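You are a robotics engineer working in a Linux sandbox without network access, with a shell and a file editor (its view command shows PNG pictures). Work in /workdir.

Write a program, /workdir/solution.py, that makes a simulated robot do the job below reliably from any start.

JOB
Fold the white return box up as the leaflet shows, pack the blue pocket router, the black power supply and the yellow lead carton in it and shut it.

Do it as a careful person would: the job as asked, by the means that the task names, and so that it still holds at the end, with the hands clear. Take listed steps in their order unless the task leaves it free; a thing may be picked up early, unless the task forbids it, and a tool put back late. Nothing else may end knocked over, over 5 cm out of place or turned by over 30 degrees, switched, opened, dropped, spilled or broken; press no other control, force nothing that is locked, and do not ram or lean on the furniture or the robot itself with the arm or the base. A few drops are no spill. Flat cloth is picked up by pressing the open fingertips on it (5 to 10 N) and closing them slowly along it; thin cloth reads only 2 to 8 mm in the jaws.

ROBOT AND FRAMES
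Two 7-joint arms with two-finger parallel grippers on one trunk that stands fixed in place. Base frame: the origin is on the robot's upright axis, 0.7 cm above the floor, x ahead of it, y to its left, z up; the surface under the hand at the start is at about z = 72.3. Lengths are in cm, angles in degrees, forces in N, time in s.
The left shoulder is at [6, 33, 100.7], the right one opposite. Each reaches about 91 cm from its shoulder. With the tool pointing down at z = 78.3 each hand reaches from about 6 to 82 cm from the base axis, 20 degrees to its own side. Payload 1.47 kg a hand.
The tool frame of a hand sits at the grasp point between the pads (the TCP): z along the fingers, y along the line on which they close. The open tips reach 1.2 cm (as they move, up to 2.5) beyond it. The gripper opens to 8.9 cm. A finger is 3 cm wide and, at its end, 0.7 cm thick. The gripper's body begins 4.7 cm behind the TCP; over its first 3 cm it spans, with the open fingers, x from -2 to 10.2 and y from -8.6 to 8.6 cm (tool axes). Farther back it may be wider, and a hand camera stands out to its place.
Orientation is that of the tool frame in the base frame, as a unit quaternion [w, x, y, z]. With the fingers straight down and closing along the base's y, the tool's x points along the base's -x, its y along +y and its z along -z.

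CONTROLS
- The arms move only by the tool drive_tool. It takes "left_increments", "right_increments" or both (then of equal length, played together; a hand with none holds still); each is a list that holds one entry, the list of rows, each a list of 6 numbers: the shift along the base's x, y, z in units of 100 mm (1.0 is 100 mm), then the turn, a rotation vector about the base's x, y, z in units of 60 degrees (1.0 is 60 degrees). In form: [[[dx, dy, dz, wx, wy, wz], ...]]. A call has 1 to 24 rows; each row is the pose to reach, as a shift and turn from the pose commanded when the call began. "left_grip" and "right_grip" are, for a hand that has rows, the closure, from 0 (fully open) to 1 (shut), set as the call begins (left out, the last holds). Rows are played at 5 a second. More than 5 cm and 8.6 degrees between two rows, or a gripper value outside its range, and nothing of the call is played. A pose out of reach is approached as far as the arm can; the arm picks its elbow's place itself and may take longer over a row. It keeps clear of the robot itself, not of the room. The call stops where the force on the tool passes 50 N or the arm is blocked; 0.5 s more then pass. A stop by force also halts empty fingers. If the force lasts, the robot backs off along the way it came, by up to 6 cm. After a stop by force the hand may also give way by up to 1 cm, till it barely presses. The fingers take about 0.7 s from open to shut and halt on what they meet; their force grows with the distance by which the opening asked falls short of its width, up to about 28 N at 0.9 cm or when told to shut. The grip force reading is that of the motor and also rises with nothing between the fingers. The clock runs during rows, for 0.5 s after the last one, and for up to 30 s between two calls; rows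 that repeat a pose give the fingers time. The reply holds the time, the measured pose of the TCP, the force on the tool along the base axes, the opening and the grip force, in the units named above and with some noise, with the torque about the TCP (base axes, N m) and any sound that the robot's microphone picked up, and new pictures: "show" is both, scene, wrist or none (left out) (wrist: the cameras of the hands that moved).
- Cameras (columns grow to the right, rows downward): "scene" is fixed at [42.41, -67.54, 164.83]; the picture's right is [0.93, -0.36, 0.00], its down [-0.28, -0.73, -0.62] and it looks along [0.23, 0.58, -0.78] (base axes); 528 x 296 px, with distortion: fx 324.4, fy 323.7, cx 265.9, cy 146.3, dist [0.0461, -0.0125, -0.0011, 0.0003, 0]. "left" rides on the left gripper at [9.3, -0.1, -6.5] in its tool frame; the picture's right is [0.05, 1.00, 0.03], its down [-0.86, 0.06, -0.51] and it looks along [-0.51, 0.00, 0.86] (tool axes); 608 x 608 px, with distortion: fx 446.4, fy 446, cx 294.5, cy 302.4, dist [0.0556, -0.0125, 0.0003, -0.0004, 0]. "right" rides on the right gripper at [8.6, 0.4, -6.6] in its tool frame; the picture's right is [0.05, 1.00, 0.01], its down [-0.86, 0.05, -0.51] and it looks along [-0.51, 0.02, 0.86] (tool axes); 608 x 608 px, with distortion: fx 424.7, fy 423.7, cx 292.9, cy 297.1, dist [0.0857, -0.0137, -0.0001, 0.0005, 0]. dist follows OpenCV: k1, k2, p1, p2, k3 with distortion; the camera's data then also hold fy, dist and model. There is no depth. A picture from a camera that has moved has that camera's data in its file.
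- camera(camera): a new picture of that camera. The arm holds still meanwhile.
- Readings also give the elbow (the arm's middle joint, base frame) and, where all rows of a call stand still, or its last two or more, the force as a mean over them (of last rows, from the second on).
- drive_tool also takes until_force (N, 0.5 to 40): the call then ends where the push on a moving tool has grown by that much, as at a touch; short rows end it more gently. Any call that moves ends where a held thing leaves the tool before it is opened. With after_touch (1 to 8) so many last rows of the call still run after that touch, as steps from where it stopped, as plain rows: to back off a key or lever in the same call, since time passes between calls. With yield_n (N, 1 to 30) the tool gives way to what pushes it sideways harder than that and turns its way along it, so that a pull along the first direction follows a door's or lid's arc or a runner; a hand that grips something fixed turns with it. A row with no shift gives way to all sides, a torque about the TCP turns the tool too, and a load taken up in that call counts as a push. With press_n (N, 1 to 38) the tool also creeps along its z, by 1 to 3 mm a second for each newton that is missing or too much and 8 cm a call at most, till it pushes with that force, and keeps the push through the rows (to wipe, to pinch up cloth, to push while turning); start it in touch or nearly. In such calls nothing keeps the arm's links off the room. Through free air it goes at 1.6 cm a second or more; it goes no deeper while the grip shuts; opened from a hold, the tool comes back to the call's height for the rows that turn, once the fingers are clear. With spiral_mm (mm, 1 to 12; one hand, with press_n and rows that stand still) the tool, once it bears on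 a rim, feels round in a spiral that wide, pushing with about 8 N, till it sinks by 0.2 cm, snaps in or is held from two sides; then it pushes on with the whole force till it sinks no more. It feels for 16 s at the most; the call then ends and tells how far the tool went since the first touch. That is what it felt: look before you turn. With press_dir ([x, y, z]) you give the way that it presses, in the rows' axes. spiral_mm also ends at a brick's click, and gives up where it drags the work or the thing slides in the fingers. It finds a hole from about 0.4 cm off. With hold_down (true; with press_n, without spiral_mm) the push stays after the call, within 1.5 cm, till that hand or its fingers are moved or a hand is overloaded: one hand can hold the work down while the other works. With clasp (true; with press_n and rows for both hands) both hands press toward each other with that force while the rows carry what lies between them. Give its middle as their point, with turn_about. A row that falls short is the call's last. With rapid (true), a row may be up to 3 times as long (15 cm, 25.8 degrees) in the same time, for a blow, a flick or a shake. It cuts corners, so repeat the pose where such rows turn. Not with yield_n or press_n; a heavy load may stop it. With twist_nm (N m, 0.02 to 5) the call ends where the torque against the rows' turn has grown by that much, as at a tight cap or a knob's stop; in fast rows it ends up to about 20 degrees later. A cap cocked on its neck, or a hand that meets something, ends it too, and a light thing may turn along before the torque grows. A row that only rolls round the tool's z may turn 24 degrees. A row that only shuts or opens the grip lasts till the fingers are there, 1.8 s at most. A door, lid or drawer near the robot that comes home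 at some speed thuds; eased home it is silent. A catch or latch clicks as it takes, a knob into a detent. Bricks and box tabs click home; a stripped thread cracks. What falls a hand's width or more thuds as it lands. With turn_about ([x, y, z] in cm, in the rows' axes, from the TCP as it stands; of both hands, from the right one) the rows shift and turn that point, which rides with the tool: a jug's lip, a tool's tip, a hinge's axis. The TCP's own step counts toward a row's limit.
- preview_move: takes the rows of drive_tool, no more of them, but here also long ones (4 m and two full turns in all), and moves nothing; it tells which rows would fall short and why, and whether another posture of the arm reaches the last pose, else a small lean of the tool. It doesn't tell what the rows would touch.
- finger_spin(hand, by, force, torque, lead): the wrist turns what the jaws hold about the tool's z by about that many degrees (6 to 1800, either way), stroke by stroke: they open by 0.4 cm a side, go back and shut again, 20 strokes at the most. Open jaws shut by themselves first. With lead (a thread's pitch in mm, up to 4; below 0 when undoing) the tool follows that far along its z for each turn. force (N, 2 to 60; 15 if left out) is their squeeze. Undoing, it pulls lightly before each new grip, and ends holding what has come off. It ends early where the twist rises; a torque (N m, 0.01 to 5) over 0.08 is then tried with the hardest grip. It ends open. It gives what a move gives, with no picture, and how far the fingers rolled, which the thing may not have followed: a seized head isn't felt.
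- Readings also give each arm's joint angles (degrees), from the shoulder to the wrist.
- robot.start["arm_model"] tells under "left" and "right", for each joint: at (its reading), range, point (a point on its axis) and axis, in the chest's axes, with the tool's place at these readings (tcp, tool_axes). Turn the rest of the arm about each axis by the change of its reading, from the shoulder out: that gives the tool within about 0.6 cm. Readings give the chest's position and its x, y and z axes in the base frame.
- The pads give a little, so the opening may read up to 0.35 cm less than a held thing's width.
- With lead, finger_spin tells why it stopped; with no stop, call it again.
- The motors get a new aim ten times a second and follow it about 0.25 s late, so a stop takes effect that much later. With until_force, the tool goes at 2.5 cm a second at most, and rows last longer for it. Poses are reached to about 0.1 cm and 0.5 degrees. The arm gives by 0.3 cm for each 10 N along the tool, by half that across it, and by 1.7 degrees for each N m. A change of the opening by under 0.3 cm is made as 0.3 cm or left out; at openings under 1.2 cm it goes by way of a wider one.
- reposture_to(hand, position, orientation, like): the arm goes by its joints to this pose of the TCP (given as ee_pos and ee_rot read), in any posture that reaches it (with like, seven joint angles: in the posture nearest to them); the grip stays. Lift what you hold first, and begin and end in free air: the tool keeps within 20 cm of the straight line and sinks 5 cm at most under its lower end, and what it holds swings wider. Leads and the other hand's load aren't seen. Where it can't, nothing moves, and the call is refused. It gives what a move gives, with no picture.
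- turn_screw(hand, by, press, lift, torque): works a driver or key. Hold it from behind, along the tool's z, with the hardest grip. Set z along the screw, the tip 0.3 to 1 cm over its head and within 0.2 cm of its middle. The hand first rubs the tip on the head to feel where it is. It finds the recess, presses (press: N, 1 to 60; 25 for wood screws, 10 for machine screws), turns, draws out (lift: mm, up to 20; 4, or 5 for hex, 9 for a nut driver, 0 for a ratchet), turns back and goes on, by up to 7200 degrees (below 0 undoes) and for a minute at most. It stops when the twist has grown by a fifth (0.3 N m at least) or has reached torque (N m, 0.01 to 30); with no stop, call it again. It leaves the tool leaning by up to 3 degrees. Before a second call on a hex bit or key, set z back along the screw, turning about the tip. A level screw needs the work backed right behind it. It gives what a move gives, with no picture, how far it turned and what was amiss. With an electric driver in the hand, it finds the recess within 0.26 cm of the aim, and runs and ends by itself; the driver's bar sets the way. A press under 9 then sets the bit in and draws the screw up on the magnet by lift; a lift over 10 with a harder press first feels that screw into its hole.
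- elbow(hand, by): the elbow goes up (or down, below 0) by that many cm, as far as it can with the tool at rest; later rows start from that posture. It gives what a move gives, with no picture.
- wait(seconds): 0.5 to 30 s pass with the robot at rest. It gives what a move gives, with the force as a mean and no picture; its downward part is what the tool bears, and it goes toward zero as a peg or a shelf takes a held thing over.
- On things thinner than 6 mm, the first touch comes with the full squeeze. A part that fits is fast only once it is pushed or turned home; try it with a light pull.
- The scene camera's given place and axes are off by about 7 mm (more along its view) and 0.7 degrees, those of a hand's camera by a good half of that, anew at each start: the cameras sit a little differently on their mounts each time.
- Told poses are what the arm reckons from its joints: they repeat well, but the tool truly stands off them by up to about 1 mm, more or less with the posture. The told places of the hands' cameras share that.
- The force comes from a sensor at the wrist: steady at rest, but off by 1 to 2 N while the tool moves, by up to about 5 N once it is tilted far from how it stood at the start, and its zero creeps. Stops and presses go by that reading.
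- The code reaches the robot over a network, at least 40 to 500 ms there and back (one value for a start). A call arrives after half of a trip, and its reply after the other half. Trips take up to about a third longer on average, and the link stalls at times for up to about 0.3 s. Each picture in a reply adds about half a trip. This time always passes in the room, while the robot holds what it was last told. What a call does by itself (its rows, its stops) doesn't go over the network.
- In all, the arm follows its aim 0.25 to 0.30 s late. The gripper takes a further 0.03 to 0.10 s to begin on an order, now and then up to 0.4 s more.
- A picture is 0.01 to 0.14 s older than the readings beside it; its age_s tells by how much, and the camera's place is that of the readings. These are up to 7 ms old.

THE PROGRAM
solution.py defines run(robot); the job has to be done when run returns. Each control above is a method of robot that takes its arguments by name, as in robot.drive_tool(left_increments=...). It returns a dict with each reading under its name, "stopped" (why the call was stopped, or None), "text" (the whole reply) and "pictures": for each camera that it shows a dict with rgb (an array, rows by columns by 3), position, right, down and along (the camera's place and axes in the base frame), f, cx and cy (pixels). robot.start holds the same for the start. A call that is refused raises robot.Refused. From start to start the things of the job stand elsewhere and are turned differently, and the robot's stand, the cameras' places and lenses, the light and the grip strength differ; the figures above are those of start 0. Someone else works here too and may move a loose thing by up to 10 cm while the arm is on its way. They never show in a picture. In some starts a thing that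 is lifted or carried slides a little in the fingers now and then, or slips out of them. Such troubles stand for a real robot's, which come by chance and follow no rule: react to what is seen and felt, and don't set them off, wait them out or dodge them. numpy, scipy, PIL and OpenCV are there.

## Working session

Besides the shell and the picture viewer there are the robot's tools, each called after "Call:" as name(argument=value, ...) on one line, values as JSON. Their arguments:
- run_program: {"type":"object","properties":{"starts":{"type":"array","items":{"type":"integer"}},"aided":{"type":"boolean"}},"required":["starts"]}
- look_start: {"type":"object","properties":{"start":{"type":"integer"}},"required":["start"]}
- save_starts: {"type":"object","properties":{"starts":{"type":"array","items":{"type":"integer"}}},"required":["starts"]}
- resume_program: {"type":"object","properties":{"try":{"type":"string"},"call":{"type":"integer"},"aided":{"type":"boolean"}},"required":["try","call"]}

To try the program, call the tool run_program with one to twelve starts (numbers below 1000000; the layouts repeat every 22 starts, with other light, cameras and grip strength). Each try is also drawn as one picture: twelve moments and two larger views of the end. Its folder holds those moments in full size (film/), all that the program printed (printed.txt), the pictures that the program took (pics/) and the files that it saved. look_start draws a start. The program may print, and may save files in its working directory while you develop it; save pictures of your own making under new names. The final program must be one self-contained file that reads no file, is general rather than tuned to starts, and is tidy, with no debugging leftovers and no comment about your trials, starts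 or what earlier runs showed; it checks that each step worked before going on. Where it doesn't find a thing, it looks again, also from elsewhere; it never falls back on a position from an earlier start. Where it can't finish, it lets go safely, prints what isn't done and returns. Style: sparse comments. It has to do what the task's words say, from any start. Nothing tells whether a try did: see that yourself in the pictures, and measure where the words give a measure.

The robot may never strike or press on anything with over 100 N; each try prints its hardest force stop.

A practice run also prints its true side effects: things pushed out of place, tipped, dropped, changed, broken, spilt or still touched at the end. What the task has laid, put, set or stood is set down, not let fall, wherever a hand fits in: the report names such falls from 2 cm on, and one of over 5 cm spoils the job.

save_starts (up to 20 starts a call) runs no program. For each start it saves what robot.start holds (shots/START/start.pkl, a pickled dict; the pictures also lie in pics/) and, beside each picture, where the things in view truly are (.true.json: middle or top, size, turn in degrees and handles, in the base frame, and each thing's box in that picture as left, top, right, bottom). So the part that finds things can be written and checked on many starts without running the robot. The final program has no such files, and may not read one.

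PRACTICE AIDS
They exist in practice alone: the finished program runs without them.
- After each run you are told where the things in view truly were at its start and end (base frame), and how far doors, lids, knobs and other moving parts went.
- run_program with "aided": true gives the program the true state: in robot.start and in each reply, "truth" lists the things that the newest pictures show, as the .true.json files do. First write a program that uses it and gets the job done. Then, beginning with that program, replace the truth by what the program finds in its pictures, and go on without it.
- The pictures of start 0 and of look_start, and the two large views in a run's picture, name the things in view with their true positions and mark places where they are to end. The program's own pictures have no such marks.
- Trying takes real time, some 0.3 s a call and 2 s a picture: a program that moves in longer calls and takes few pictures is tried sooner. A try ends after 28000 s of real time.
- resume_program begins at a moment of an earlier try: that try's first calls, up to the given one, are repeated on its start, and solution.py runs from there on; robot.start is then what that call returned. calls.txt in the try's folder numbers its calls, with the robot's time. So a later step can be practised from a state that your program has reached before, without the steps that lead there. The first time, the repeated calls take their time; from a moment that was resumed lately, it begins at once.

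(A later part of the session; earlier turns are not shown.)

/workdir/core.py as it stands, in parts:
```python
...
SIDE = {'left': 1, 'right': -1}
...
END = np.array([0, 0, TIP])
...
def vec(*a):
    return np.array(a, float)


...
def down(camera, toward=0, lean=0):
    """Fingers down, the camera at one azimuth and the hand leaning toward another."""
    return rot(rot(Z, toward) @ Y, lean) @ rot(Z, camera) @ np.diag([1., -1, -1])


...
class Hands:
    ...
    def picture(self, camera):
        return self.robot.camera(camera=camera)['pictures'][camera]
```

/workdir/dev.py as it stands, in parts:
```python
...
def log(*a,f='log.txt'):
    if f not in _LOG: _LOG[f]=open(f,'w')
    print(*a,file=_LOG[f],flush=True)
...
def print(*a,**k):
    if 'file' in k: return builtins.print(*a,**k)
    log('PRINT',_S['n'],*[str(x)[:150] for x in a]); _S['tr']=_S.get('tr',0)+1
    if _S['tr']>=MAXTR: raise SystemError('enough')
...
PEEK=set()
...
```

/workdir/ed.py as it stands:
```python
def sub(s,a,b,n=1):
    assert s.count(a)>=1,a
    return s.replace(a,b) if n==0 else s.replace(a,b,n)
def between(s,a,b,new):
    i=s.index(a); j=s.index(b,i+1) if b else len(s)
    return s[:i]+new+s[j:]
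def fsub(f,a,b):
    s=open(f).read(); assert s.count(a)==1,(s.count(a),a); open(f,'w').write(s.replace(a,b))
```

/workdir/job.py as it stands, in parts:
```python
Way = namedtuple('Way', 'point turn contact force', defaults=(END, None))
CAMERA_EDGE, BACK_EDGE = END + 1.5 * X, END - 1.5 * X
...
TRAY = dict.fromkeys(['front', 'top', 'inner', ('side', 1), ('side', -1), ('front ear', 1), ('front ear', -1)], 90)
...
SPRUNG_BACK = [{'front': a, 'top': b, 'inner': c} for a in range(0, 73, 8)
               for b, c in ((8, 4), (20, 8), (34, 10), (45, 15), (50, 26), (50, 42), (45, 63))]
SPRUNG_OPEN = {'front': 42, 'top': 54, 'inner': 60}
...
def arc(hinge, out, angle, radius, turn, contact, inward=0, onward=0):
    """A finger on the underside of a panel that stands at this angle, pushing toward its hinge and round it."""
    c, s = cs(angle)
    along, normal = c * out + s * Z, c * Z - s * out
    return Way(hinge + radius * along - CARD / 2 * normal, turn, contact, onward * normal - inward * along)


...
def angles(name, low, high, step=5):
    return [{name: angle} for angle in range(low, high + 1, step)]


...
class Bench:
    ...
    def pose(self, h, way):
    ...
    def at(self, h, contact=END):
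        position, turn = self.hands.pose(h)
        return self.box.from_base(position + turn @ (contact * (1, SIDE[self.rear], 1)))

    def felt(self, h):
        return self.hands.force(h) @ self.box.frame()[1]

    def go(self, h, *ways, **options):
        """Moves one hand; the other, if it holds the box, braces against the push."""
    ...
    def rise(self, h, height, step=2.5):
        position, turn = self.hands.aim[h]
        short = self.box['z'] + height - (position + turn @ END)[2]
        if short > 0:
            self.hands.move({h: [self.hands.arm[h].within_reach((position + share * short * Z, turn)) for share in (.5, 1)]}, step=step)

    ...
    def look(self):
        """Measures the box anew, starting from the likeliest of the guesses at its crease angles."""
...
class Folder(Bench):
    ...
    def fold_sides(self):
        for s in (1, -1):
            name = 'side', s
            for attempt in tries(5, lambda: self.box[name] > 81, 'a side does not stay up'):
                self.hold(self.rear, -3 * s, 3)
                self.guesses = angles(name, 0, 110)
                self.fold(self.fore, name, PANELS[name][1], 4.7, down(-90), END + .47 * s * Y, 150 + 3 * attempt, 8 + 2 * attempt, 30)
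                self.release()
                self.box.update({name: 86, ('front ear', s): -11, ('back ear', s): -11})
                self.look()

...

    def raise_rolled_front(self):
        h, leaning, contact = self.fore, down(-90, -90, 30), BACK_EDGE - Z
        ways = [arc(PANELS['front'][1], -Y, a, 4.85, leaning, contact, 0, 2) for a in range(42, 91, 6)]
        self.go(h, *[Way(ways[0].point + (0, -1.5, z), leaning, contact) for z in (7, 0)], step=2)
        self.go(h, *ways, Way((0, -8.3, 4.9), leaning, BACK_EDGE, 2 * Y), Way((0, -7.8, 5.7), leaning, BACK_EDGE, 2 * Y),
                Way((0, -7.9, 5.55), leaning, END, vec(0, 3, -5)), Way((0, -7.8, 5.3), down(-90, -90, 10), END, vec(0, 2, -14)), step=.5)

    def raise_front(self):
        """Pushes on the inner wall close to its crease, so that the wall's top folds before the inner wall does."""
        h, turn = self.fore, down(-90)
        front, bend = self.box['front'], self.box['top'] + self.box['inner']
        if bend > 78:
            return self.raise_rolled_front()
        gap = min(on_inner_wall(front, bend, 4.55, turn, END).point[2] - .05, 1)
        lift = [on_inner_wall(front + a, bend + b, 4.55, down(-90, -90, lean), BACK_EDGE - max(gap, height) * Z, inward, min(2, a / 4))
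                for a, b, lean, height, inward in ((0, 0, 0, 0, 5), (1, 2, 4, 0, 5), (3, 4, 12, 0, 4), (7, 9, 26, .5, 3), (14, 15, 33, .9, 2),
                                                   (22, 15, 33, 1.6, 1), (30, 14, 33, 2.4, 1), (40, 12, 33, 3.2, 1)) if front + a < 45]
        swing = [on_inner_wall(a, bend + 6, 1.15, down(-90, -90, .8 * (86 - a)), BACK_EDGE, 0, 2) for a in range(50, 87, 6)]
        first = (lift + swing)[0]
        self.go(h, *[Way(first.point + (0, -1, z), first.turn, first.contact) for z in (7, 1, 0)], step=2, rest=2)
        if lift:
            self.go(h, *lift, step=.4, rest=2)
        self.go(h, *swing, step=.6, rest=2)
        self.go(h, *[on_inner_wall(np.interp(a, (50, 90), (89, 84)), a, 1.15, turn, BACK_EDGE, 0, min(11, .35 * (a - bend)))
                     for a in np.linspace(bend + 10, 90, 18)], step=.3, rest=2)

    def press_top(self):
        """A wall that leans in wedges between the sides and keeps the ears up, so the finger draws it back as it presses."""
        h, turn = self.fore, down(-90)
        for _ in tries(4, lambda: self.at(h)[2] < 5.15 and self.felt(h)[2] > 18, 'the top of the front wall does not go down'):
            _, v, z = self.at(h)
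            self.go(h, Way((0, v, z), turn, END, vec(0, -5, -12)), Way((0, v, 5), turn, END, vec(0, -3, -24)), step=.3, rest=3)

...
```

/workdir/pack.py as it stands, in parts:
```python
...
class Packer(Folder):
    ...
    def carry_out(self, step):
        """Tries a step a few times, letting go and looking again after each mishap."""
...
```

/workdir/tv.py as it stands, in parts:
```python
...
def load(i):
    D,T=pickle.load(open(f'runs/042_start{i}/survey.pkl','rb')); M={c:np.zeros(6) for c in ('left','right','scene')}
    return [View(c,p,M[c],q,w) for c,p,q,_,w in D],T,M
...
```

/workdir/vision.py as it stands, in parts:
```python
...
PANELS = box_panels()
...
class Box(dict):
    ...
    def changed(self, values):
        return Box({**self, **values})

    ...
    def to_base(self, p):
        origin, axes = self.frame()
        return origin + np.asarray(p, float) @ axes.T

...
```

```bash
cd /workdir && cat > exp_sf.py <<'E'
if job.box['back ear',1] < 20: first=(job.fold_ears,job.fold_front)
else:
    job.held=None; job.hands.aim={h:job.hands.pose(h) for h in SIDE}
    job.box=job.box.changed(TRAY); job.locked=TRAY; job.guesses=angles("back",0,30,2); first=(job.secure_front,)
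for st in first+(job.raise_back,job.fold_wings,job.fold_flap,job.rock_forward,job.pack,job.shut_lid,job.slide_onto_table,job.let_go): log("STEP",st.__name__,job.carry_out(st))
E
./B 088_start1044:172,088_start1044:221 "$(cat exp_sf.py)" && echo ok; python3 - <<'E'
import pickle
L={l['n']:l for l in pickle.load(open('/workdir/runs/088_start1044/looks.pkl','rb'))}
for n in (172,221): print([L[n]['poses'][h][0][0] for h in ('left','right')])
E
./B 088_start1044:221 "$(cat exp_sf.py)"
```

```text
ok
[array([52.7 ,  4.03, 92.84]), array([ 50.82, -20.96,  92.81])]
[array([52.68,  4.  , 92.83]), array([ 50.9 , -20.99,  92.86])]
```

Call:
resume_program(try="087_start1044", call=276, aided=true)

```text
start 1044: the program ran to its end; ended at 973 s after 194 calls; force stops 0; side effects: return box is still touched; return box front is still touched; picture: runs/092_start1044/film.png
truly, at the start (base frame, cm): white return box middle [57.0, 3.6, 73.5], turned -38.0 degrees; blue pocket router middle [55.5, -31.1, 74.4], turned 172.0 degrees; white return box inside top [57.1, 3.8, 73.7], turned -38.0 degrees; black power supply middle [52.5, 43.5, 74.5], turned 79.0 degrees; yellow lead carton middle [47.3, -25.7, 74.5], turned 14.0 degrees; white return box left lid wing middle [60.9, 27.1, 73.5], turned to 0.0 degrees (shut 90.0, open 0.0); white return box left back ear middle [53.7, 19.6, 73.5], turned to 0.0 degrees (shut 90.0, open 0.0); white return box lid middle [69.7, 19.7, 73.5], turned to 0.0 degrees (shut 90.0, open 0.0); white return box back wall middle [63.5, 11.9, 73.5], turned to -0.0 degrees (shut 90.0, open 0.0); white return box lid flap middle [75.6, 27.2, 73.5], turned to 0.0 degrees (shut 90.0, open 0.0); white return box left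 side middle [47.2, 11.4, 73.5], turned to 0.0 degrees (shut 90.0, open 0.0); white return box right lid wing middle [78.9, 12.8, 73.5], turned to 0.0 degrees (shut 90.0, open 0.0); white return box inner wall middle [47.1, -8.8, 73.5], turned to 0.0 degrees (shut 90.0, open 0.0); white return box wall top middle [48.8, -6.7, 73.5], turned to -0.0 degrees (shut 90.0, open 0.0); white return box right back ear middle [73.3, 4.1, 73.5], turned to 0.0 degrees (shut 90.0, open 0.0); white return box front wall middle [50.4, -4.6, 73.5], turned to -0.0 degrees (shut 90.0, open 0.0)
truly, at the end (base frame, cm): white return box middle [49.4, -2.7, 73.5], turned -8.0 degrees; blue pocket router middle [62.5, -36.9, 74.4], turned 173.0 degrees; black power supply middle [52.5, 43.5, 74.5], turned 79.0 degrees; white return box wall top middle [48.1, -13.0, 77.9], turned to 51.9 degrees (shut 90.0, open 0.0); white return box inner wall middle [48.4, -10.7, 78.7], turned to 57.2 degrees (shut 90.0, open 0.0); white return box front wall middle [48.2, -12.0, 75.6], turned to 59.4 degrees (shut 90.0, open 0.0); white return box back wall middle [50.8, 7.7, 73.9], turned to 8.9 degrees (shut 90.0, open 0.0); white return box left back ear middle [42.9, 6.4, 76.0], turned to 82.6 degrees (shut 90.0, open 0.0); white return box right back ear middle [58.2, 4.7, 76.0], turned to 76.1 degrees (shut 90.0, open 0.0); white return box left front ear middle [41.1, -9.7, 76.0], turned to 86.1 degrees (shut 90.0, open 0.0); white return box right front ear middle [55.7, -11.6, 76.0], turned to 85.9 degrees (shut 90.0, open 0.0); white return box left side middle [39.2, -1.3, 75.9], turned to 87.0 degrees (shut 90.0, open 0.0); white return box right side middle [59.6, -4.0, 75.9], turned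 to 86.7 degrees (shut 90.0, open 0.0); white return box lid middle [52.1, 17.5, 75.2], turned to -1.6 degrees (shut 90.0, open 0.0); white return box left lid wing middle [40.7, 19.4, 75.3], turned to 0.2 degrees (shut 90.0, open 0.0); white return box right lid wing middle [63.6, 16.3, 75.3], turned to 0.3 degrees (shut 90.0, open 0.0)
truly, parts that move: white return box left lid wing turns from 90 (shut) to 0 (open) degrees: 0 at the start, 0 to 0.2 on the way, 0.2 at the end; white return box left back ear turns from 90 (shut) to 0 (open) degrees: 0 at the start, 0 to 82.7 on the way, 82.6 at the end; white return box lid turns from 90 (shut) to 0 (open) degrees: 0 at the start, -1.9 to 0 on the way, -1.6 at the end; white return box back wall turns from 90 (shut) to 0 (open) degrees: -0 at the start, -0 to 19.7 on the way, 8.9 at the end; white return box lid flap turns from 90 (shut) to 0 (open) degrees: 0 at the start, 0 to 0 on the way, 0 at the end; white return box left side turns from 90 (shut) to 0 (open) degrees: 0 at the start, 0 to 91.8 on the way, 87 at the end; white return box right lid wing turns from 90 (shut) to 0 (open) degrees: 0 at the start, 0 to 0.3 on the way, 0.3 at the end; white return box inner wall turns from 90 (shut) to 0 (open) degrees: 0 at the start, 0 to 60.2 on the way, 57.2 at the end
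```

```bash
cd /workdir; cat runs/092_start1044/log.txt | cut -c1-250 | head -60; echo; head -24 runs/092_start1044/calls.log | cut -c1-200
```

```text
227 secure_front t570 q0.47 (51.7,-8.8,85.7) err[-0.1   0.23  0.05]-0.04 front 42/52 top 54/54 inner 60/60 back 20/20 side+ 90/87 fear+ 90/85 bear+ 81 side- 90/88 fear- 90/86 bear- 84
230 secure_front t577 q0.72 (51.6,-8.9,85.8) err[-0.23  0.06  0.05]-0.12 front 51/52 top 57/54 side+ 85/87 bear+ 79/78
237 hold t588 q0.66 (51.7,-8.9,85.7) err[-0.07  0.11  0.05]-0.01 inner 63/60 bear+ 82/78 side- 87/88 bear- 86/82
PRINT 250 Trouble: the top of the front wall does not go down
257 carry_out t638 q0.60 (51.1,-8.1,85.1) err[-0.08 -0.3   0.05]0.02 front 71/52 top 43/54 back 18/11 bear+ 75/77 bear- 79/82
260 secure_front t647 q0.69 (51.0,-7.8,85.1) err[-0.19 -0.02  0.05]-0.09 front 51/52 top 59/54 back 11/11 bear+ 78/77 bear- 84/82
263 secure_front t649 q0.71 (51.0,-7.8,85.1) err[-0.18 -0.01  0.05]-0.07 fear- 87/85
270 hold t660 q0.64 (51.1,-7.7,84.8) err[-0.07  0.26  0.05]-0.03 bear+ 81/77 bear- 87/82
PRINT 283 Trouble: the top of the front wall does not go down
290 carry_out t709 q0.69 (50.6,-6.9,84.9) err[-0.24 -0.22  0.05]0.02 front 69/52 top 43/53 back 7/8 bear+ 75/77 bear- 80/82
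293 secure_front t715 q0.67 (50.6,-6.7,84.8) err[-0.25  0.02  0.05]-0.03 front 41/52 top 57/53 fear+ 86/85 bear+ 78/77 bear- 84/82
296 secure_front t717 q0.70 (50.6,-6.6,84.7) err[-0.26  0.05  0.05]-0.05 front 51/52
303 hold t728 q0.68 (50.7,-6.6,84.5) err[-0.15  0.13  0.05]-0.00 front 54/52
PRINT 316 Trouble: the top of the front wall does not go down
323 carry_out t777 q0.62 (50.0,-5.5,84.2) err[-0.24 -0.03  0.05]-0.17 front 68/52 top 45/53
326 secure_front t783 q0.66 (50.1,-5.5,84.4) err[-0.16 -0.    0.05]-0.06 front 51/52 top 57/53
329 secure_front t785 q0.72 (50.1,-5.5,84.3) err[-0.17  0.    0.05]-0.09
336 hold t796 q0.65 (50.2,-5.4,84.1) err[-0.08  0.07  0.05]-0.06 front 54/52 bear- 87/83
PRINT 349 Trouble: the top of the front wall does not go down
356 carry_out t845 q0.81 (49.5,-4.5,83.4) err[-0.21 -0.01  0.05]-0.10 front 69/52 top 46/52
359 secure_front t851 q0.65 (49.6,-4.5,83.4) err[-0.18  0.01  0.05]-0.05 front 52/52 top 58/52
362 secure_front t853 q0.67 (49.6,-4.5,83.5) err[-0.18  0.01  0.05]-0.04 bear- 84/83
PRINT 382 Trouble: the top of the front wall does not go down
389 carry_out t913 q0.71 (49.2,-3.6,83.0) err[-0.16 -0.17  0.05]0.05 front 66/52 top 45/52 bear- 81/83
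392 secure_front t919 q0.72 (49.2,-3.5,82.9) err[-0.21 -0.03  0.05]-0.03 front 41/52 top 57/52 bear- 84/83
395 secure_front t921 q0.74 (49.2,-3.5,82.9) err[-0.21 -0.03  0.05]-0.04
402 hold t932 q0.76 (49.4,-2.6,82.7) err[-0.11  0.92  0.05]0.00 front 48/52 top 54/52
PRINT 415 Trouble: the top of the front wall does not go down
ABORT

223 rise:750 B[-0.05  9.61 10.96][ 0.1 -0.  -0.1] 
224 rise:750 F[ -0.11 -10.58  11.09][-0.3 -0.2  0.2] 
225 look:791 F[ -0.03 -12.02  17.09][-0.6 -0.   0.2] g1.00 w0.0 22.2 B[ 0.07 27.05 16.98][-0.4  0.5 -0.1] g1.00 w0.0 22.7 
227 secure_front t570 q0.47 (51.7,-8.8,85.7) err[-0.1   0.23  0.05]-0.04 front 42/52 top 54/54 inner 60/60 back 20/20 side+ 90/87 fear+ 90/85 bear+ 81 side- 90/88 fear- 90/86 bear- 84
228 look:791 F[  0.01 -11.99  17.12][-0.3  0.2  0.2] g1.00 w0.0 22.3 B[ 0.01 12.97 21.95][-0.1 -0.3  0. ] g1.00 w0.0 22.6 
230 secure_front t577 q0.72 (51.6,-8.9,85.8) err[-0.23  0.06  0.05]-0.12 front 51/52 top 57/54 side+ 85/87 bear+ 79/78
231 hold:759 B[0.05 5.22 9.58][ 0.1 -0.  -0.3] 
232 hold:760 B[0.01 5.13 1.77][-0.   0.1 -0.2] 
233 hold:762 B[0.01 5.14 1.79][-0.1  0.2 -0.2] 
234 hold:765 B[0.02 5.14 0.8 ][-0.7 -0.3 30. ] 
235 look:791 F[ -0.08 -11.95  17.09][-0.2  0.2  0.2] g1.00 w0.0 22.5 
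237 hold t588 q0.66 (51.7,-8.9,85.7) err[-0.07  0.11  0.05]-0.01 inner 63/60 bear+ 82/78 side- 87/88 bear- 86/82
238 square_sides:1010 F[12.42 -1.96  4.4 ][-0.1  0.4  0.1] B[-0.13  5.1   0.8 ][-0.8 -0.3 29.9] 
239 square_sides:1011 F[10.77 -1.98  4.42][ 6.6  0.8 -1.8] B[-0.15  5.09  0.8 ][-1.9 -0.4 29.6] 
240 square_sides:1012 F[12.48 -1.97  8.41][-0.3  0.2  0.3] B[-0.15  5.1   0.8 ][-0.3 -0.6 28.6] 
241 square_sides:1010 F[-12.55  -2.02   4.39][-0.1 -0.2  0.2] B[-0.15  5.1   0.8 ][-0.2 -0.9 28.5] 
242 square_sides:1011 F[-10.77  -1.99   4.47][-5.2 -0.2  1.5] B[-0.15  5.09  0.8 ][ 2.  -0.5 28.8] 
243 square_sides:1012 F[-12.53  -1.96   8.39][-0.3  0.3  0.1] B[-0.14  5.1   0.8 ][-1.  -0.1 30.3] 
244 raise_rolled_front:1017 F[ -0.03 -14.21   1.73][-0.2 -0.   0.3] B[-0.14  5.1   0.8 ][-0.7 -0.9 30. ] 
245 raise_rolled_front:1018 F[ -0.02 -10.25   3.25][ 0.6 -1.7 -1. ] B[-0.14  5.11  0.8 ][ 0.8  0.9 28.5] 
246 raise_rolled_front:1018 F[-0.22 -9.1   4.67][ -0.2 -19.8   3.4] B[-0.11  5.62  0.81][-3.3  7.7 32.2] 
247 press_top:1045 F[-0.61 -9.53  3.7 ][ 0.7 -1.7  0.8] B[-0.09  5.65  0.78][-2.9  4.1 32.2] 
248 press_top:1045 F[ -0.66 -10.     3.71][-0.1 -1.2  0.1] B[-0.08  5.63  0.78][-2.7  3.9 32. ] 
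249 press_top:1045 F[ -0.65 -10.4    3.72][ 0.3 -0.9 -0.2] B[-0.08  5.61  0.78][-2.4  3.7 31.9] 
```

```bash
cd /workdir && for d in runs/0[6-9]*; do [ -f $d/calls.log ] && grep -A1 raise_rolled_front $d/calls.log | grep -v '^--' | awk -v d=$(basename $d) 'NR%4==3||NR%4==0{print d,$0}' | sed 's/  */ /g' | cut -c1-150; done | head -40
```

```text
090_start1044 269 raise_rolled_front:1017 F[-0.11 -7.64 5.2 ][ 1. -1.7 11.6] B[-0.29 3.83 0.79][ 1.1 -1.2 27.5] 
090_start1044 270 press_top:1044 F[-0.11 -7.57 4.99][-1.6 2.8 25.1] B[-0.28 3.83 0.79][-0.9 -3.2 29.6] 
092_start1044 246 raise_rolled_front:1018 F[-0.22 -9.1 4.67][ -0.2 -19.8 3.4] B[-0.11 5.62 0.81][-3.3 7.7 32.2] 
092_start1044 247 press_top:1045 F[-0.61 -9.53 3.7 ][ 0.7 -1.7 0.8] B[-0.09 5.65 0.78][-2.9 4.1 32.2] 
092_start1044 279 raise_rolled_front:1018 F[-0.1 -9.04 4.73][ 0.2 -20.2 3.8] B[-0.07 5.57 0.82][-2.8 8.1 33. ] 
092_start1044 280 press_top:1045 F[-0.74 -9.55 3.6 ][ 0.3 -1.6 1.1] B[-0.06 5.58 0.77][-3.1 5. 32.2] 
092_start1044 312 raise_rolled_front:1018 F[-0.18 -9.01 4.62][ 1. -21. 3.9] B[-0.06 5.71 0.79][-2.6 8.5 31.7] 
092_start1044 313 press_top:1045 F[-0.82 -9.58 3.43][ 0.1 -1.5 0.5] B[-0.05 5.72 0.79][-2.3 5.3 31.3] 
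092_start1044 345 raise_rolled_front:1018 F[-0.25 -9.02 4.51][ 0.3 -21.1 3.4] B[-0.05 5.71 0.81][-3.4 9. 32.4] 
092_start1044 346 press_top:1045 F[-0.73 -9.69 3.38][ 0.9 -1.2 0.1] B[-0.03 5.72 0.79][-2.8 6. 32.5] 
092_start1044 378 raise_rolled_front:1018 F[-0.17 -9.05 4.53][ 1.9 -20.8 3.1] B[-0.07 5.69 0.81][-2.7 9.1 32.1] 
092_start1044 379 press_top:1045 F[-0.77 -9.78 3.41][ 0.7 -1.1 0.2] B[-0.05 5.7 0.81][-1.9 5.4 31.5] 
092_start1044 411 raise_rolled_front:1018 F[ 0.06 -9.48 4.51][ 1.6 -25.6 4.4] B[-0.06 4.96 0.89][-4.4 11.4 33.2] 
092_start1044 412 press_top:1045 F[ -0.6 -10.2 3.48][ 0.4 -1.1 0.4] B[-0.06 4.97 0.81][-3.8 6.7 31.2] 
```

```bash
cd /workdir && python3 - <<'E'
from ed import fsub
s=open('job.py').read()
a=s.index("    def raise_rolled_front"); b=s.index("    def raise_front")
s=s[:a]+'''    def raise_rolled_front(self):
        """The fingertip passes the wall's upper crease upright, or it would catch in it, then leans to get on top."""
        def on_top(v, z, lean, contact, onward, downward):
            return Way((0, v, z), down(-90, -90, lean), contact, vec(0, onward, -downward))

        ways = [arc(PANELS['front'][1], -Y, a, 4.85, down(-90, -90, .65 * (88 - a)), BACK_EDGE - Z, 0, 2) for a in range(40, 89, 6)]
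        self.go(self.fore, *[Way(ways[0].point + (0, -1.5, z), *ways[0][1:3]) for z in (7, 0)], step=2)
        self.go(self.fore, *ways, on_top(-8.45, 5.05, 0, BACK_EDGE, 2, -1), step=.5, rest=2)
        self.go(self.fore, on_top(-8.4, 5.3, 40, BACK_EDGE, 2, 0), on_top(-8.2, 5.2, 40, END, 3, 3), on_top(-7.8, 5.3, 10, END, 2, 14),
                step=.4, rest=1)

'''+s[b:]
open('job.py','w').write(s)
fsub('job.py',"(50, 42), (45, 63))]","(50, 42), (52, 60))]")
E
cat > exp_rr.py <<'E'
def tr3(tag):
    _S['T']={}; job.hands.picture(job.fore); job.hands.picture(job.rear); T=_S['T']
    log(tag,job.at(job.fore)[1:],np.round(job.felt(job.fore),1),[T.get(n,{}).get('now') for n in ('front wall','wall top','inner wall')])
for dv,dz in ((0,0),(.25,0),(-.25,0),(0,.12),(0,-.12),(.25,-.12),(-.25,.12)):
    true=job.box; x,y,z=true.to_base((0,dv,dz)); job.box=true.changed({'x':x,'y':y,'z':z})
    h,w=job.held; job.held=h,w._replace(point=w.point-(0,dv,dz))
    if dv==dz==0: PEEK.add('raise_rolled_front')
    else: PEEK.clear()
    try:
        job.raise_rolled_front(); tr3(f'raised {dv} {dz}'); job.press_top(); tr3('pressed')
    except Failed as e: log('FAIL',e)
    job.rise(job.fore,9,.5); job.box=true; job.held=h,w; job.look()
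E
./B 092_start1044:237 "$(cat exp_rr.py)" && sed -n 290,295p runs/092_start1044/calls.txt
```

```text
290 588.5 s drive_tool
291 588.6 s camera
292 588.7 s camera
293 592.2 s drive_tool
294 595.2 s drive_tool
295 598.2 s drive_tool
```

Call:
resume_program(try="092_start1044", call=292, aided=true)

```text
start 1044: the program ran to its end; ended at 754 s after 103 calls; force stops 0; side effects: return box is still touched; picture: runs/093_start1044/film.png
truly, at the start (base frame, cm): white return box middle [57.0, 3.6, 73.5], turned -38.0 degrees; blue pocket router middle [55.5, -31.1, 74.4], turned 172.0 degrees; white return box inside top [57.1, 3.8, 73.7], turned -38.0 degrees; black power supply middle [52.5, 43.5, 74.5], turned 79.0 degrees; yellow lead carton middle [47.3, -25.7, 74.5], turned 14.0 degrees; white return box left lid wing middle [60.9, 27.1, 73.5], turned to 0.0 degrees (shut 90.0, open 0.0); white return box left back ear middle [53.7, 19.6, 73.5], turned to 0.0 degrees (shut 90.0, open 0.0); white return box lid middle [69.7, 19.7, 73.5], turned to 0.0 degrees (shut 90.0, open 0.0); white return box back wall middle [63.5, 11.9, 73.5], turned to -0.0 degrees (shut 90.0, open 0.0); white return box lid flap middle [75.6, 27.2, 73.5], turned to 0.0 degrees (shut 90.0, open 0.0); white return box left side middle [47.2, 11.4, 73.5], turned to 0.0 degrees (shut 90.0, open 0.0); white return box right lid wing middle [78.9, 12.8, 73.5], turned to 0.0 degrees (shut 90.0, open 0.0); white return box inner wall middle [47.1, -8.8, 73.5], turned to 0.0 degrees (shut 90.0, open 0.0); white return box wall top middle [48.8, -6.7, 73.5], turned to -0.0 degrees (shut 90.0, open 0.0); white return box right back ear middle [73.3, 4.1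, 73.5], turned to 0.0 degrees (shut 90.0, open 0.0); white return box front wall middle [50.4, -4.6, 73.5], turned to -0.0 degrees (shut 90.0, open 0.0)
truly, at the end (base frame, cm): white return box middle [51.9, -8.5, 73.5], turned -6.0 degrees; blue pocket router middle [62.5, -36.9, 74.4], turned 173.0 degrees; white return box inside top [51.9, -8.3, 73.7], turned -6.0 degrees; black power supply middle [52.5, 43.5, 74.5], turned 79.0 degrees; yellow lead carton middle [47.5, -41.9, 74.5], turned 14.0 degrees; white return box back wall middle [53.0, 1.9, 74.1], turned to 15.4 degrees (shut 90.0, open 0.0); white return box left back ear middle [45.2, 0.5, 75.9], turned to 82.2 degrees (shut 90.0, open 0.0); white return box right back ear middle [60.3, -1.0, 75.9], turned to 78.3 degrees (shut 90.0, open 0.0); white return box left side middle [41.7, -7.4, 75.9], turned to 88.2 degrees (shut 90.0, open 0.0); white return box right side middle [62.0, -9.5, 75.9], turned to 87.9 degrees (shut 90.0, open 0.0); white return box lid middle [54.0, 11.6, 76.6], turned to -1.7 degrees (shut 90.0, open 0.0); white return box inner wall middle [50.9, -17.0, 78.6], turned to 54.3 degrees (shut 90.0, open 0.0); white return box wall top middle [50.7, -19.3, 77.6], turned to 56.2 degrees (shut 90.0, open 0.0); white return box front wall middle [50.8, -18.0, 75.4], turned to 52.2 degrees (shut 90.0, open 0.0); white return box left front ear middle [43.7, -15.6, 76.0], turned to 86.0 degrees (shut 90.0, open 0.0); white return box right front ear middle [58.3, -17.2, 76.0], turned to 85.8 degrees (shut 90.0, open 0.0)
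truly, parts that move: white return box left lid wing turns from 90 (shut) to 0 (open) degrees: 0 at the start, 0 to 0.2 on the way, 0.2 at the end; white return box left back ear turns from 90 (shut) to 0 (open) degrees: 0 at the start, 0 to 82.3 on the way, 82.2 at the end; white return box lid turns from 90 (shut) to 0 (open) degrees: 0 at the start, -1.7 to 0 on the way, -1.7 at the end; white return box back wall turns from 90 (shut) to 0 (open) degrees: -0 at the start, -0 to 19.7 on the way, 15.4 at the end; white return box lid flap turns from 90 (shut) to 0 (open) degrees: 0 at the start, 0 to 0 on the way, 0 at the end; white return box left side turns from 90 (shut) to 0 (open) degrees: 0 at the start, 0 to 89.4 on the way, 88.2 at the end; white return box right lid wing turns from 90 (shut) to 0 (open) degrees: 0 at the start, 0 to 0.3 on the way, 0.3 at the end; white return box inner wall turns from 90 (shut) to 0 (open) degrees: 0 at the start, 0 to 60.2 on the way, 54.3 at the end
```

```bash
cd /workdir && cat runs/093_start1044/log.txt | sed 's/  */ /g' | cut -c1-200
```

```text
242 raise_rolled_front [-9.79 5.19][-1.4 1.2] front 86 top 54 inner 59 bear+ 78 bear- 82
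244 raise_rolled_front [-7.91 5.12][-3.5 9.2] front 91 top 70 fear+ 94 fear- 93
raised 0 0 [-7.91 5.12] [ 1.4 -3.5 9.2] [90.7, 69.7, 59.2]
pressed [-8.06 4.95] [-0.7 -0.8 25.6] [87.9, 88.4, 58.7]
254 resumed t611 q0.65 (51.7,-8.8,85.7) err[-0.08 0.27 0.05]-0.01 front 53/52 top 60/56 inner 63/58 back 20/16 side+ 87/88 fear+ 89/86 bear+ 82/78 side- 88/88 fear- 88/86 bear- 87/82
raised 0.25 0 [-9.26 4.7 ] [ -0. -23.7 4.4] [90.9, 53.9, 58.3]
FAIL the top of the front wall does not go down
269 resumed t640 q0.62 (51.8,-8.2,84.8) err[-0.12 0.24 0.05]-0.09
raised -0.25 0 [-8.05 5.09] [ 0.4 -6.2 10.1] [90.7, 67.9, 58.3]
pressed [-8.2 4.94] [-1. 0.7 24.1] [87.9, 89.9, 57.3]
283 resumed t662 q0.65 (51.8,-8.3,84.9) err[-0.11 0.16 0.05]-0.08
raised 0 0.12 [-7.92 5.05] [ 1.1 -5. 8. ] [90.6, 68.5, 57.4]
pressed [-8.08 4.83] [ 0.1 0.8 21.7] [87.8, 89.2, 57.3]
297 resumed t682 q0.63 (51.8,-8.6,84.8) err[-0.1 0.01 0.05]-0.00
raised 0 -0.12 [-8.11 5.14] [-0.1 -7.7 12.3] [90.7, 75.7, 57.4]
pressed [-8.26 5.05] [-2.4 1. 26.9] [88.2, 91.8, 57.3]
311 resumed t703 q0.63 (51.7,-8.6,84.7) err[-0.12 0.14 0.05]-0.01 fear+ 86/86
raised 0.25 -0.12 [-9.43 4.59] [ -0.4 -24.9 4.8] [91.0, 53.5, 57.6]
FAIL the top of the front wall does not go down
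326 resumed t732 q0.67 (51.8,-8.0,84.1) err[-0.09 0.28 0.05]-0.06 inner 60/58
raised -0.25 0.12 [-7.91 5.14] [ 2.4 -3.2 10.4] [71.5, 73.9, 40.3]
pressed [-8.44 4.81] [ 1.2 -3. 22.7] [64.8, 71.8, 44.5]
340 resumed t753 q0.67 (51.8,-8.2,84.1) err[-0.07 0.22 0.05]-0.05 inner 59/54 back 17/15
```

```bash
cd /workdir && python3 - <<'E'
from ed import fsub
fsub('job.py',"down(-90, -90, .65 * (88 - a)), BACK_EDGE - Z, 0, 2) for a in range(40, 89, 6)]","down(-90, -90, .75 * (80 - a)), BACK_EDGE - Z, 0, 2) for a in range(40, 81, 5)]")
fsub('job.py',"on_top(-8.45, 5.05, 0, BACK_EDGE, 2, -1)","on_top(-9.2, 5, 0, BACK_EDGE, 2, 0)")
fsub('job.py',"on_top(-8.4, 5.3, 40, BACK_EDGE, 2, 0), on_top(-8.2, 5.2, 40, END, 3, 3)","on_top(-9.2, 5.1, 40, BACK_EDGE, 2, 0), on_top(-8.3, 5.25, 40, END, 3, 3)")
E
sed -i 's/((0,0),(.25,0),(-.25,0),(0,.12),(0,-.12),(.25,-.12),(-.25,.12))/((0,0),(.25,0),(-.4,0),(0,.12),(0,-.17),(.25,-.17),(-.4,.12),(-.4,-.17),(.25,.12))/' exp_rr.py; ./B 092_start1044:237 "$(cat exp_rr.py)"
```

```text
(no output)
```

Call:
resume_program(try="092_start1044", call=292, aided=true)

```text
start 1044: the program ran to its end; ended at 781 s after 124 calls; force stops 1, the hardest at 50 N; side effects: return box is still touched; picture: runs/094_start1044/film.png
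truly, at the start (base frame, cm): white return box middle [57.0, 3.6, 73.5], turned -38.0 degrees; blue pocket router middle [55.5, -31.1, 74.4], turned 172.0 degrees; white return box inside top [57.1, 3.8, 73.7], turned -38.0 degrees; black power supply middle [52.5, 43.5, 74.5], turned 79.0 degrees; yellow lead carton middle [47.3, -25.7, 74.5], turned 14.0 degrees; white return box left lid wing middle [60.9, 27.1, 73.5], turned to 0.0 degrees (shut 90.0, open 0.0); white return box left back ear middle [53.7, 19.6, 73.5], turned to 0.0 degrees (shut 90.0, open 0.0); white return box lid middle [69.7, 19.7, 73.5], turned to 0.0 degrees (shut 90.0, open 0.0); white return box back wall middle [63.5, 11.9, 73.5], turned to -0.0 degrees (shut 90.0, open 0.0); white return box lid flap middle [75.6, 27.2, 73.5], turned to 0.0 degrees (shut 90.0, open 0.0); white return box left side middle [47.2, 11.4, 73.5], turned to 0.0 degrees (shut 90.0, open 0.0); white return box right lid wing middle [78.9, 12.8, 73.5], turned to 0.0 degrees (shut 90.0, open 0.0); white return box inner wall middle [47.1, -8.8, 73.5], turned to 0.0 degrees (shut 90.0, open 0.0); white return box wall top middle [48.8, -6.7, 73.5], turned to -0.0 degrees (shut 90.0, open 0.0); white return box right back ear middle [73.3, 4.1, 73.5], turned to 0.0 degrees (shut 90.0, open 0.0); white return box front wall middle [50.4, -4.6, 73.5], turned to -0.0 degrees (shut 90.0, open 0.0)
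truly, at the end (base frame, cm): white return box middle [51.9, -8.4, 73.5], turned -5.0 degrees; blue pocket router middle [62.5, -36.9, 74.4], turned 173.0 degrees; white return box inside top [51.9, -8.2, 73.7], turned -5.0 degrees; black power supply middle [52.5, 43.5, 74.5], turned 79.0 degrees; yellow lead carton middle [47.5, -41.9, 74.5], turned 14.0 degrees; white return box back wall middle [52.7, 2.0, 74.1], turned to 13.5 degrees (shut 90.0, open 0.0); white return box left back ear middle [45.0, 0.4, 75.9], turned to 82.2 degrees (shut 90.0, open 0.0); white return box right back ear middle [60.2, -0.7, 76.0], turned to 77.9 degrees (shut 90.0, open 0.0); white return box left side middle [41.7, -7.5, 75.9], turned to 88.2 degrees (shut 90.0, open 0.0); white return box right side middle [62.1, -9.2, 75.9], turned to 87.9 degrees (shut 90.0, open 0.0); white return box lid middle [53.5, 11.8, 76.2], turned to -1.7 degrees (shut 90.0, open 0.0); white return box inner wall middle [51.2, -17.0, 78.5], turned to 56.6 degrees (shut 90.0, open 0.0); white return box wall top middle [51.0, -19.3, 77.6], turned to 56.2 degrees (shut 90.0, open 0.0); white return box front wall middle [51.1, -18.0, 75.4], turned to 52.0 degrees (shut 90.0, open 0.0); white return box left front ear middle [43.9, -15.8, 76.0], turned to 86.0 degrees (shut 90.0, open 0.0); white return box right front ear middle [58.5, -17.0, 76.0], turned to 85.8 degrees (shut 90.0, open 0.0)
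truly, parts that move: white return box left lid wing turns from 90 (shut) to 0 (open) degrees: 0 at the start, 0 to 0.2 on the way, 0.2 at the end; white return box left back ear turns from 90 (shut) to 0 (open) degrees: 0 at the start, 0 to 82.3 on the way, 82.2 at the end; white return box lid turns from 90 (shut) to 0 (open) degrees: 0 at the start, -1.7 to 0 on the way, -1.7 at the end; white return box back wall turns from 90 (shut) to 0 (open) degrees: -0 at the start, -0 to 19.7 on the way, 13.5 at the end; white return box lid flap turns from 90 (shut) to 0 (open) degrees: 0 at the start, 0 to 0 on the way, 0 at the end; white return box left side turns from 90 (shut) to 0 (open) degrees: 0 at the start, 0 to 89.5 on the way, 88.2 at the end; white return box right lid wing turns from 90 (shut) to 0 (open) degrees: 0 at the start, 0 to 0.3 on the way, 0.3 at the end; white return box inner wall turns from 90 (shut) to 0 (open) degrees: 0 at the start, 0 to 60.2 on the way, 56.6 at the end
```

```bash
cd /workdir && cat runs/094_start1044/log.txt | sed 's/  */ /g' | cut -c1-130
```

```text
242 raise_rolled_front [-10.56 5.03][-1.2 0.7] front 79 top 54 inner 59 bear+ 78 bear- 82
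244 raise_rolled_front [-7.93 5.1 ][-5.7 11.6] front 91 top 70 fear+ 94 fear- 93
raised 0 0 [-7.93 5.1 ] [ 0.3 -5.7 11.6] [90.7, 69.9, 58.9]
pressed [-8.08 4.96] [-2.6 -0.7 26. ] [88.0, 89.5, 58.9]
254 resumed t612 q0.62 (51.7,-8.8,85.7) err[-0.12 0.18 0.05]-0.04 front 54/52 top 59/56 inner 63/58 back 20/14 side+ 87/88 fear+ 8
raised 0.25 0 [-8. 5.1] [-0.8 -5.7 10.5] [90.7, 73.5, 58.0]
pressed [-8.16 4.93] [-1.7 0.5 24.5] [88.2, 91.3, 57.9]
268 resumed t633 q0.63 (51.7,-8.8,85.7) err[-0.11 0.24 0.05]-0.03
raised -0.4 0 [-7.69 5.1 ] [ 1.2 -1.5 9.1] [90.6, 70.4, 57.8]
pressed [-7.8 4.91] [-0.9 0.4 24.2] [88.1, 90.8, 57.8]
282 resumed t655 q0.61 (51.7,-8.8,85.7) err[-0.1 0.25 0.05]-0.02
raised 0 0.12 [-7.84 5. ] [ 0. -4.2 9.1] [90.6, 70.3, 57.5]
pressed [-7.96 4.83] [-0.4 0.5 22.4] [88.1, 90.5, 57.5]
296 resumed t676 q0.65 (51.7,-8.8,85.7) err[-0.1 0.21 0.05]-0.03
 ! 300 raise_rolled_front:1022 F[ 0.06 -8.82 5.28][ 0.9 -0.5 2.9] B[-0.16 5.04 1.01][-1.1 -0.2 2.9] {'stopped': 'stopped in row 12
FAIL stopped in row 12 (left hand): the force on the tool passed its limit at 50 N (the readings are from after the stop); the com
305 resumed t694 q0.62 (51.7,-8.3,85.7) err[-0.07 0.21 0.05]-0.08
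raised 0.25 -0.17 [-8.56 5.18] [ -1. -13.4 17.7] [90.8, 71.2, 54.1]
pressed [-8.7 5.09] [-1.6 0.1 31.8] [88.1, 92.6, 53.5]
319 resumed t716 q0.66 (51.8,-8.3,85.7) err[-0.12 0.11 0.05]-0.05 inner 59/55
raised -0.4 0.12 [-7.64 4.93] [ 0.7 -0.9 10.1] [90.6, 72.6, 54.9]
pressed [-7.78 4.8 ] [-1. 0.2 25.6] [88.1, 92.3, 54.9]
333 resumed t737 q0.63 (51.8,-8.3,85.6) err[-0.12 0.14 0.05]-0.06 fear+ 86/86
raised -0.4 -0.17 [-8.17 5.05] [-3. -8.6 16.4] [90.7, 76.9, 55.6]
pressed [-8.26 5.07] [-3.2 -0.4 32.8] [89.1, 92.4, 55.6]
347 resumed t759 q0.63 (51.8,-8.3,85.6) err[-0.09 0.14 0.05]-0.04
raised 0.25 0.12 [-8.19 4.91] [ 0.4 -8.5 11.6] [90.7, 74.7, 55.9]
pressed [-8.39 4.82] [-0.2 -0.2 25.7] [87.9, 89.7, 55.9]
361 resumed t780 q0.65 (51.8,-8.3,85.5) err[-0.07 -0.01 0.05]-0.05 top 62/56
```

```bash
cd /workdir; ./B 088_start1044:221 "$(cat exp_sf.py)"
```

```text
(no output)
```

Call:
resume_program(try="087_start1044", call=276, aided=true)

```text
start 1044: the program ran to its end; ended at 2274 s after 764 calls; force stops 2, the hardest at 55 N; side effects: none; picture: runs/095_start1044/film.png
truly, at the start (base frame, cm): white return box middle [57.0, 3.6, 73.5], turned -38.0 degrees; blue pocket router middle [55.5, -31.1, 74.4], turned 172.0 degrees; white return box inside top [57.1, 3.8, 73.7], turned -38.0 degrees; black power supply middle [52.5, 43.5, 74.5], turned 79.0 degrees; yellow lead carton middle [47.3, -25.7, 74.5], turned 14.0 degrees; white return box left lid wing middle [60.9, 27.1, 73.5], turned to 0.0 degrees (shut 90.0, open 0.0); white return box left back ear middle [53.7, 19.6, 73.5], turned to 0.0 degrees (shut 90.0, open 0.0); white return box lid middle [69.7, 19.7, 73.5], turned to 0.0 degrees (shut 90.0, open 0.0); white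 return box back wall middle [63.5, 11.9, 73.5], turned to -0.0 degrees (shut 90.0, open 0.0); white return box lid flap middle [75.6, 27.2, 73.5], turned to 0.0 degrees (shut 90.0, open 0.0); white return box left side middle [47.2, 11.4, 73.5], turned to 0.0 degrees (shut 90.0, open 0.0); white return box right lid wing middle [78.9, 12.8, 73.5], turned to 0.0 degrees (shut 90.0, open 0.0); white return box inner wall middle [47.1, -8.8, 73.5], turned to 0.0 degrees (shut 90.0, open 0.0); white return box wall top middle [48.8, -6.7, 73.5], turned to -0.0 degrees (shut 90.0, open 0.0); white return box right back ear middle [73.3, 4.1, 73.5], turned to 0.0 degrees (shut 90.0, open 0.0); white return box front wall middle [50.4, -4.6, 73.5], turned to -0.0 degrees (shut 90.0, open 0.0)
truly, at the end (base frame, cm): white return box middle [51.6, -6.1, 73.5], turned -6.0 degrees; blue pocket router middle [62.5, -36.9, 74.4], turned 173.0 degrees; white return box inside top [51.6, -6.0, 73.7], turned -6.0 degrees; black power supply middle [52.5, 43.5, 74.5], turned 79.0 degrees; yellow lead carton middle [47.5, -41.9, 74.5], turned 14.0 degrees; white return box inner wall middle [50.4, -17.4, 77.2], turned to 60.9 degrees (shut 90.0, open 0.0); white return box wall top middle [50.3, -18.9, 75.2], turned to 55.2 degrees (shut 90.0, open 0.0); white return box right front ear middle [58.0, -15.0, 76.0], turned to 83.3 degrees (shut 90.0, open 0.0); white return box front wall middle [50.5, -16.5, 74.2], turned to 16.4 degrees (shut 90.0, open 0.0); white return box left front ear middle [43.5, -13.5, 76.0], turned to 83.7 degrees (shut 90.0, open 0.0); white return box left back ear middle [44.8, 2.8, 75.9], turned to 82.2 degrees (shut 90.0, open 0.0); white return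 box right back ear middle [60.0, 1.5, 76.0], turned to 76.8 degrees (shut 90.0, open 0.0); white return box back wall middle [52.6, 4.3, 73.7], turned to 5.3 degrees (shut 90.0, open 0.0); white return box lid middle [53.6, 14.3, 74.4], turned to -1.8 degrees (shut 90.0, open 0.0); white return box left lid wing middle [42.2, 15.7, 74.4], turned to 0.1 degrees (shut 90.0, open 0.0); white return box right lid wing middle [65.1, 13.4, 74.4], turned to 0.2 degrees (shut 90.0, open 0.0)
truly, parts that move: white return box left lid wing turns from 90 (shut) to 0 (open) degrees: 0 at the start, 0 to 0.2 on the way, 0.1 at the end; white return box left back ear turns from 90 (shut) to 0 (open) degrees: 0 at the start, 0 to 82.5 on the way, 82.2 at the end; white return box lid turns from 90 (shut) to 0 (open) degrees: 0 at the start, -1.8 to 0 on the way, -1.8 at the end; white return box back wall turns from 90 (shut) to 0 (open) degrees: -0 at the start, -0 to 19.7 on the way, 5.3 at the end; white return box lid flap turns from 90 (shut) to 0 (open) degrees: 0 at the start, 0 to 0 on the way, 0 at the end; white return box left side turns from 90 (shut) to 0 (open) degrees: 0 at the start, 0 to 91.5 on the way, 88.3 at the end; white return box right lid wing turns from 90 (shut) to 0 (open) degrees: 0 at the start, 0 to 0.3 on the way, 0.2 at the end; white return box inner wall turns from 90 (shut) to 0 (open) degrees: 0 at the start, 0 to 102.3 on the way, 60.9 at the end
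```

```bash
cd /workdir && cat runs/095_start1044/log.txt | sed 's/  */ /g' | cut -c1-170 | head -60
```

```text
227 secure_front t569 q0.45 (51.7,-8.8,85.7) err[-0.07 0.22 0.05]0.00 front 42/52 top 54/54 inner 60/60 back 20/20 side+ 90/87 fear+ 90/85 bear+ 81 side- 90/88 fear- 90/8
230 secure_front t576 q0.70 (51.6,-9.0,85.8) front 51/52 top 57/54 side+ 85/87 bear+ 79/78 bear- 84/82
237 hold t588 q0.65 (51.7,-8.9,85.6) err[-0.1 0.15 0.05]-0.04 inner 63/60 bear+ 82/78 side- 87/88 bear- 87/82
281 fold_front t684 q0.56 (51.5,-9.1,85.7) err[-0.28 0.02 0.05]-0.19 front 92/47 top 90/52 inner 90/61 back 5/5 bear+ 78/77
288 hold t697 q0.49 (51.5,-10.3,85.7) err[-0.25 -1.23 0.05]-0.16 back 1/5 side+ 88/88
304 fold_front t728 q0.79 (51.5,-9.1,85.7) err[-0.25 0.04 0.05]-0.16 front 17/19 top 52/55 inner 69/61 back 5/5 fear+ 80/82 fear- 81/82 bear- 84/82
311 hold t741 q0.88 (51.7,-9.1,85.6) err[-0.11 -0. 0.05]-0.05 inner 72/61 fear- 78/82
 ! 323 roll_inner_wall:1054 F[ 0.19 -5.48 4.6 ][ 0.2 -0.6 -0.6] B[0.03 5.34 0.85][-0.9 0.2 2.8] {'stopped': 'stopped in row 15 (right hand): the force on the tool passed 
PRINT 323 Trouble: stopped in row 15 (right hand): the force on the tool passed its limit at 55 N (the readings are from after the stop); the commanded pose is now the m
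330 carry_out t788 q0.69 (51.7,-8.9,86.1) err[-0.29 0.02 0.05]-0.20 front 26/30 inner 64/61 fear- 81/83
333 secure_front t792 q0.82 (51.8,-8.9,86.3) err[-0.2 0.02 0.05]-0.05 front 29/30 top 60/55
336 secure_front t794 q0.80 (51.8,-8.9,86.3) err[-0.21 -0.01 0.05]-0.07
371 fold_front t874 q0.84 (51.8,-8.9,86.3) err[-0.18 0.01 0.05]-0.05 front 16/18 top 57/55
378 hold t888 q0.86 (51.9,-8.9,86.1) err[-0.07 -0.01 0.05]0.01 inner 67/61
406 fold_front t957 q0.80 (51.8,-8.8,86.1) err[-0.22 -0.01 0.05]-0.14
413 hold t971 q0.87 (51.9,-8.9,85.9) err[-0.06 -0.04 0.05]-0.04 fear+ 76/83
441 fold_front t1040 q0.84 (51.9,-8.7,86.0) err[-0.26 0.08 0.05]-0.10
448 hold t1054 q0.88 (52.0,-8.8,85.8) err[-0.15 0.03 0.05]-0.05 fear+ 79/83
476 fold_front t1122 q0.86 (51.9,-8.7,85.9) err[-0.24 0.02 0.05]-0.02
511 fold_front t1205 q0.83 (51.8,-8.6,85.6) err[-0.25 -0. 0.05]-0.10
546 fold_front t1287 q0.79 (51.9,-8.6,85.5) err[-0.21 0.04 0.05]-0.09 inner 64/61
553 hold t1301 q0.88 (52.0,-8.6,85.3) err[-0.06 0.02 0.05]0.02 inner 68/61
581 fold_front t1369 q0.76 (51.9,-8.5,85.3) err[-0.28 -0.02 0.05]-0.11 inner 64/61
PRINT 581 Trouble: the front wall does not click home
586 carry_out t1377 q0.86 (51.9,-8.5,85.4) err[-0.21 -0.01 0.05]-0.03 inner 67/61
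589 secure_front t1379 q0.69 (51.9,-8.5,85.3) err[-0.24 0. 0.05]-0.08 front 41/17 inner 63/61
592 secure_front t1381 q0.70 (51.9,-8.5,85.4) err[-0.22 0. 0.05]-0.04
599 hold t1392 q0.64 (51.9,-9.8,85.2) err[-0.14 -1.25 0.05]-0.02 front 37/17 top 62/55 inner 67/61 back 2/5
627 fold_front t1460 q0.84 (51.9,-8.5,85.1) err[-0.22 0.01 0.05]-0.12 front 15/16 top 53/55 back 5/5
634 hold t1475 q0.87 (52.0,-8.5,85.0) err[-0.08 -0.01 0.05]-0.01 top 57/55
662 fold_front t1544 q0.71 (51.9,-8.4,85.0) err[-0.18 -0.03 0.05]-0.10 front 31/16 top 20/55 inner 9/61
PRINT 683 Trouble: the top of the front wall does not go down
690 carry_out t1612 q0.85 (51.4,-7.5,85.1) err[-0.23 0.01 0.05]-0.13 front 15/17 top 52/44 inner 42/49
693 secure_front t1617 q0.69 (51.4,-7.5,85.1) err[-0.22 0.03 0.05]-0.12 front 39/17 top 58/44 inner 64/49
696 secure_front t1619 q0.68 (51.4,-7.4,85.0) err[-0.23 0.05 0.05]-0.14 top 54/44 inner 59/49
PRINT 703 Trouble: the holding hand missed the box
709 carry_out t1638 q0.47 (50.7,-7.8,85.2) err[-0.3 -1.18 0.05]-0.15 front 34/17
712 secure_front t1640 q0.52 (50.7,-8.2,85.3) err[-0.28 -1.57 0.05]-0.12 front 40/17
715 secure_front t1643 q0.56 (50.7,-8.1,85.2) err[-0.28 -1.47 0.05]-0.15
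722 hold t1655 q0.58 (50.8,-7.8,85.2) err[-0.26 -1.22 0.05]-0.12 front 35/17
 ! 734 roll_inner_wall:1054 F[ 0. -4.43 4.54][-1.6 1.1 -2.3] B[0.09 4.9 0.89][-1.1 0.2 2.5] {'stopped': 'stopped in row 16 (right hand): the force on the tool passed its 
PRINT 734 Trouble: stopped in row 16 (right hand): the force on the tool passed its limit at 53 N (the readings are from after the stop); the commanded pose is now the m
741 carry_out t1703 q0.71 (50.9,-6.6,85.0) err[-0.28 0.03 0.05]-0.19 front 24/27 top 51/55 inner 63/61
744 secure_front t1707 q0.81 (51.0,-6.6,85.2) err[-0.23 0.02 0.05]-0.09 front 27/27 top 61/55
747 secure_front t1709 q0.79 (51.0,-6.6,85.3) err[-0.23 0.01 0.05]-0.07 fear- 78/84
781 fold_front t1787 q0.84 (51.1,-6.5,85.1) err[-0.14 -0.02 0.05]-0.04 front 14/16 top 58/55 inner 67/61 fear- 81/84
815 fold_front t1867 q0.80 (51.1,-6.4,84.9) err[-0.18 -0.03 0.05]-0.14
849 fold_front t1949 q0.83 (51.2,-6.4,84.9) err[-0.15 0.02 0.05]-0.10
883 fold_front t2030 q0.82 (51.3,-6.3,84.7) err[-0.19 0.03 0.05]-0.10 top 55/55
890 hold t2045 q0.86 (51.3,-6.3,84.6) err[-0.09 0.02 0.05]-0.03 top 58/55
917 fold_front t2111 q0.84 (51.3,-6.2,84.7) err[-0.23 0. 0.05]-0.04 fear+ 76/83
951 fold_front t2192 q0.83 (51.4,-6.2,84.6) err[-0.23 0.01 0.05]-0.05 fear+ 73/83
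985 fold_front t2273 q0.83 (51.5,-6.1,84.7) err[-0.19 0. 0.05]-0.02
PRINT 985 Trouble: the front wall does not click home
ABORT
```

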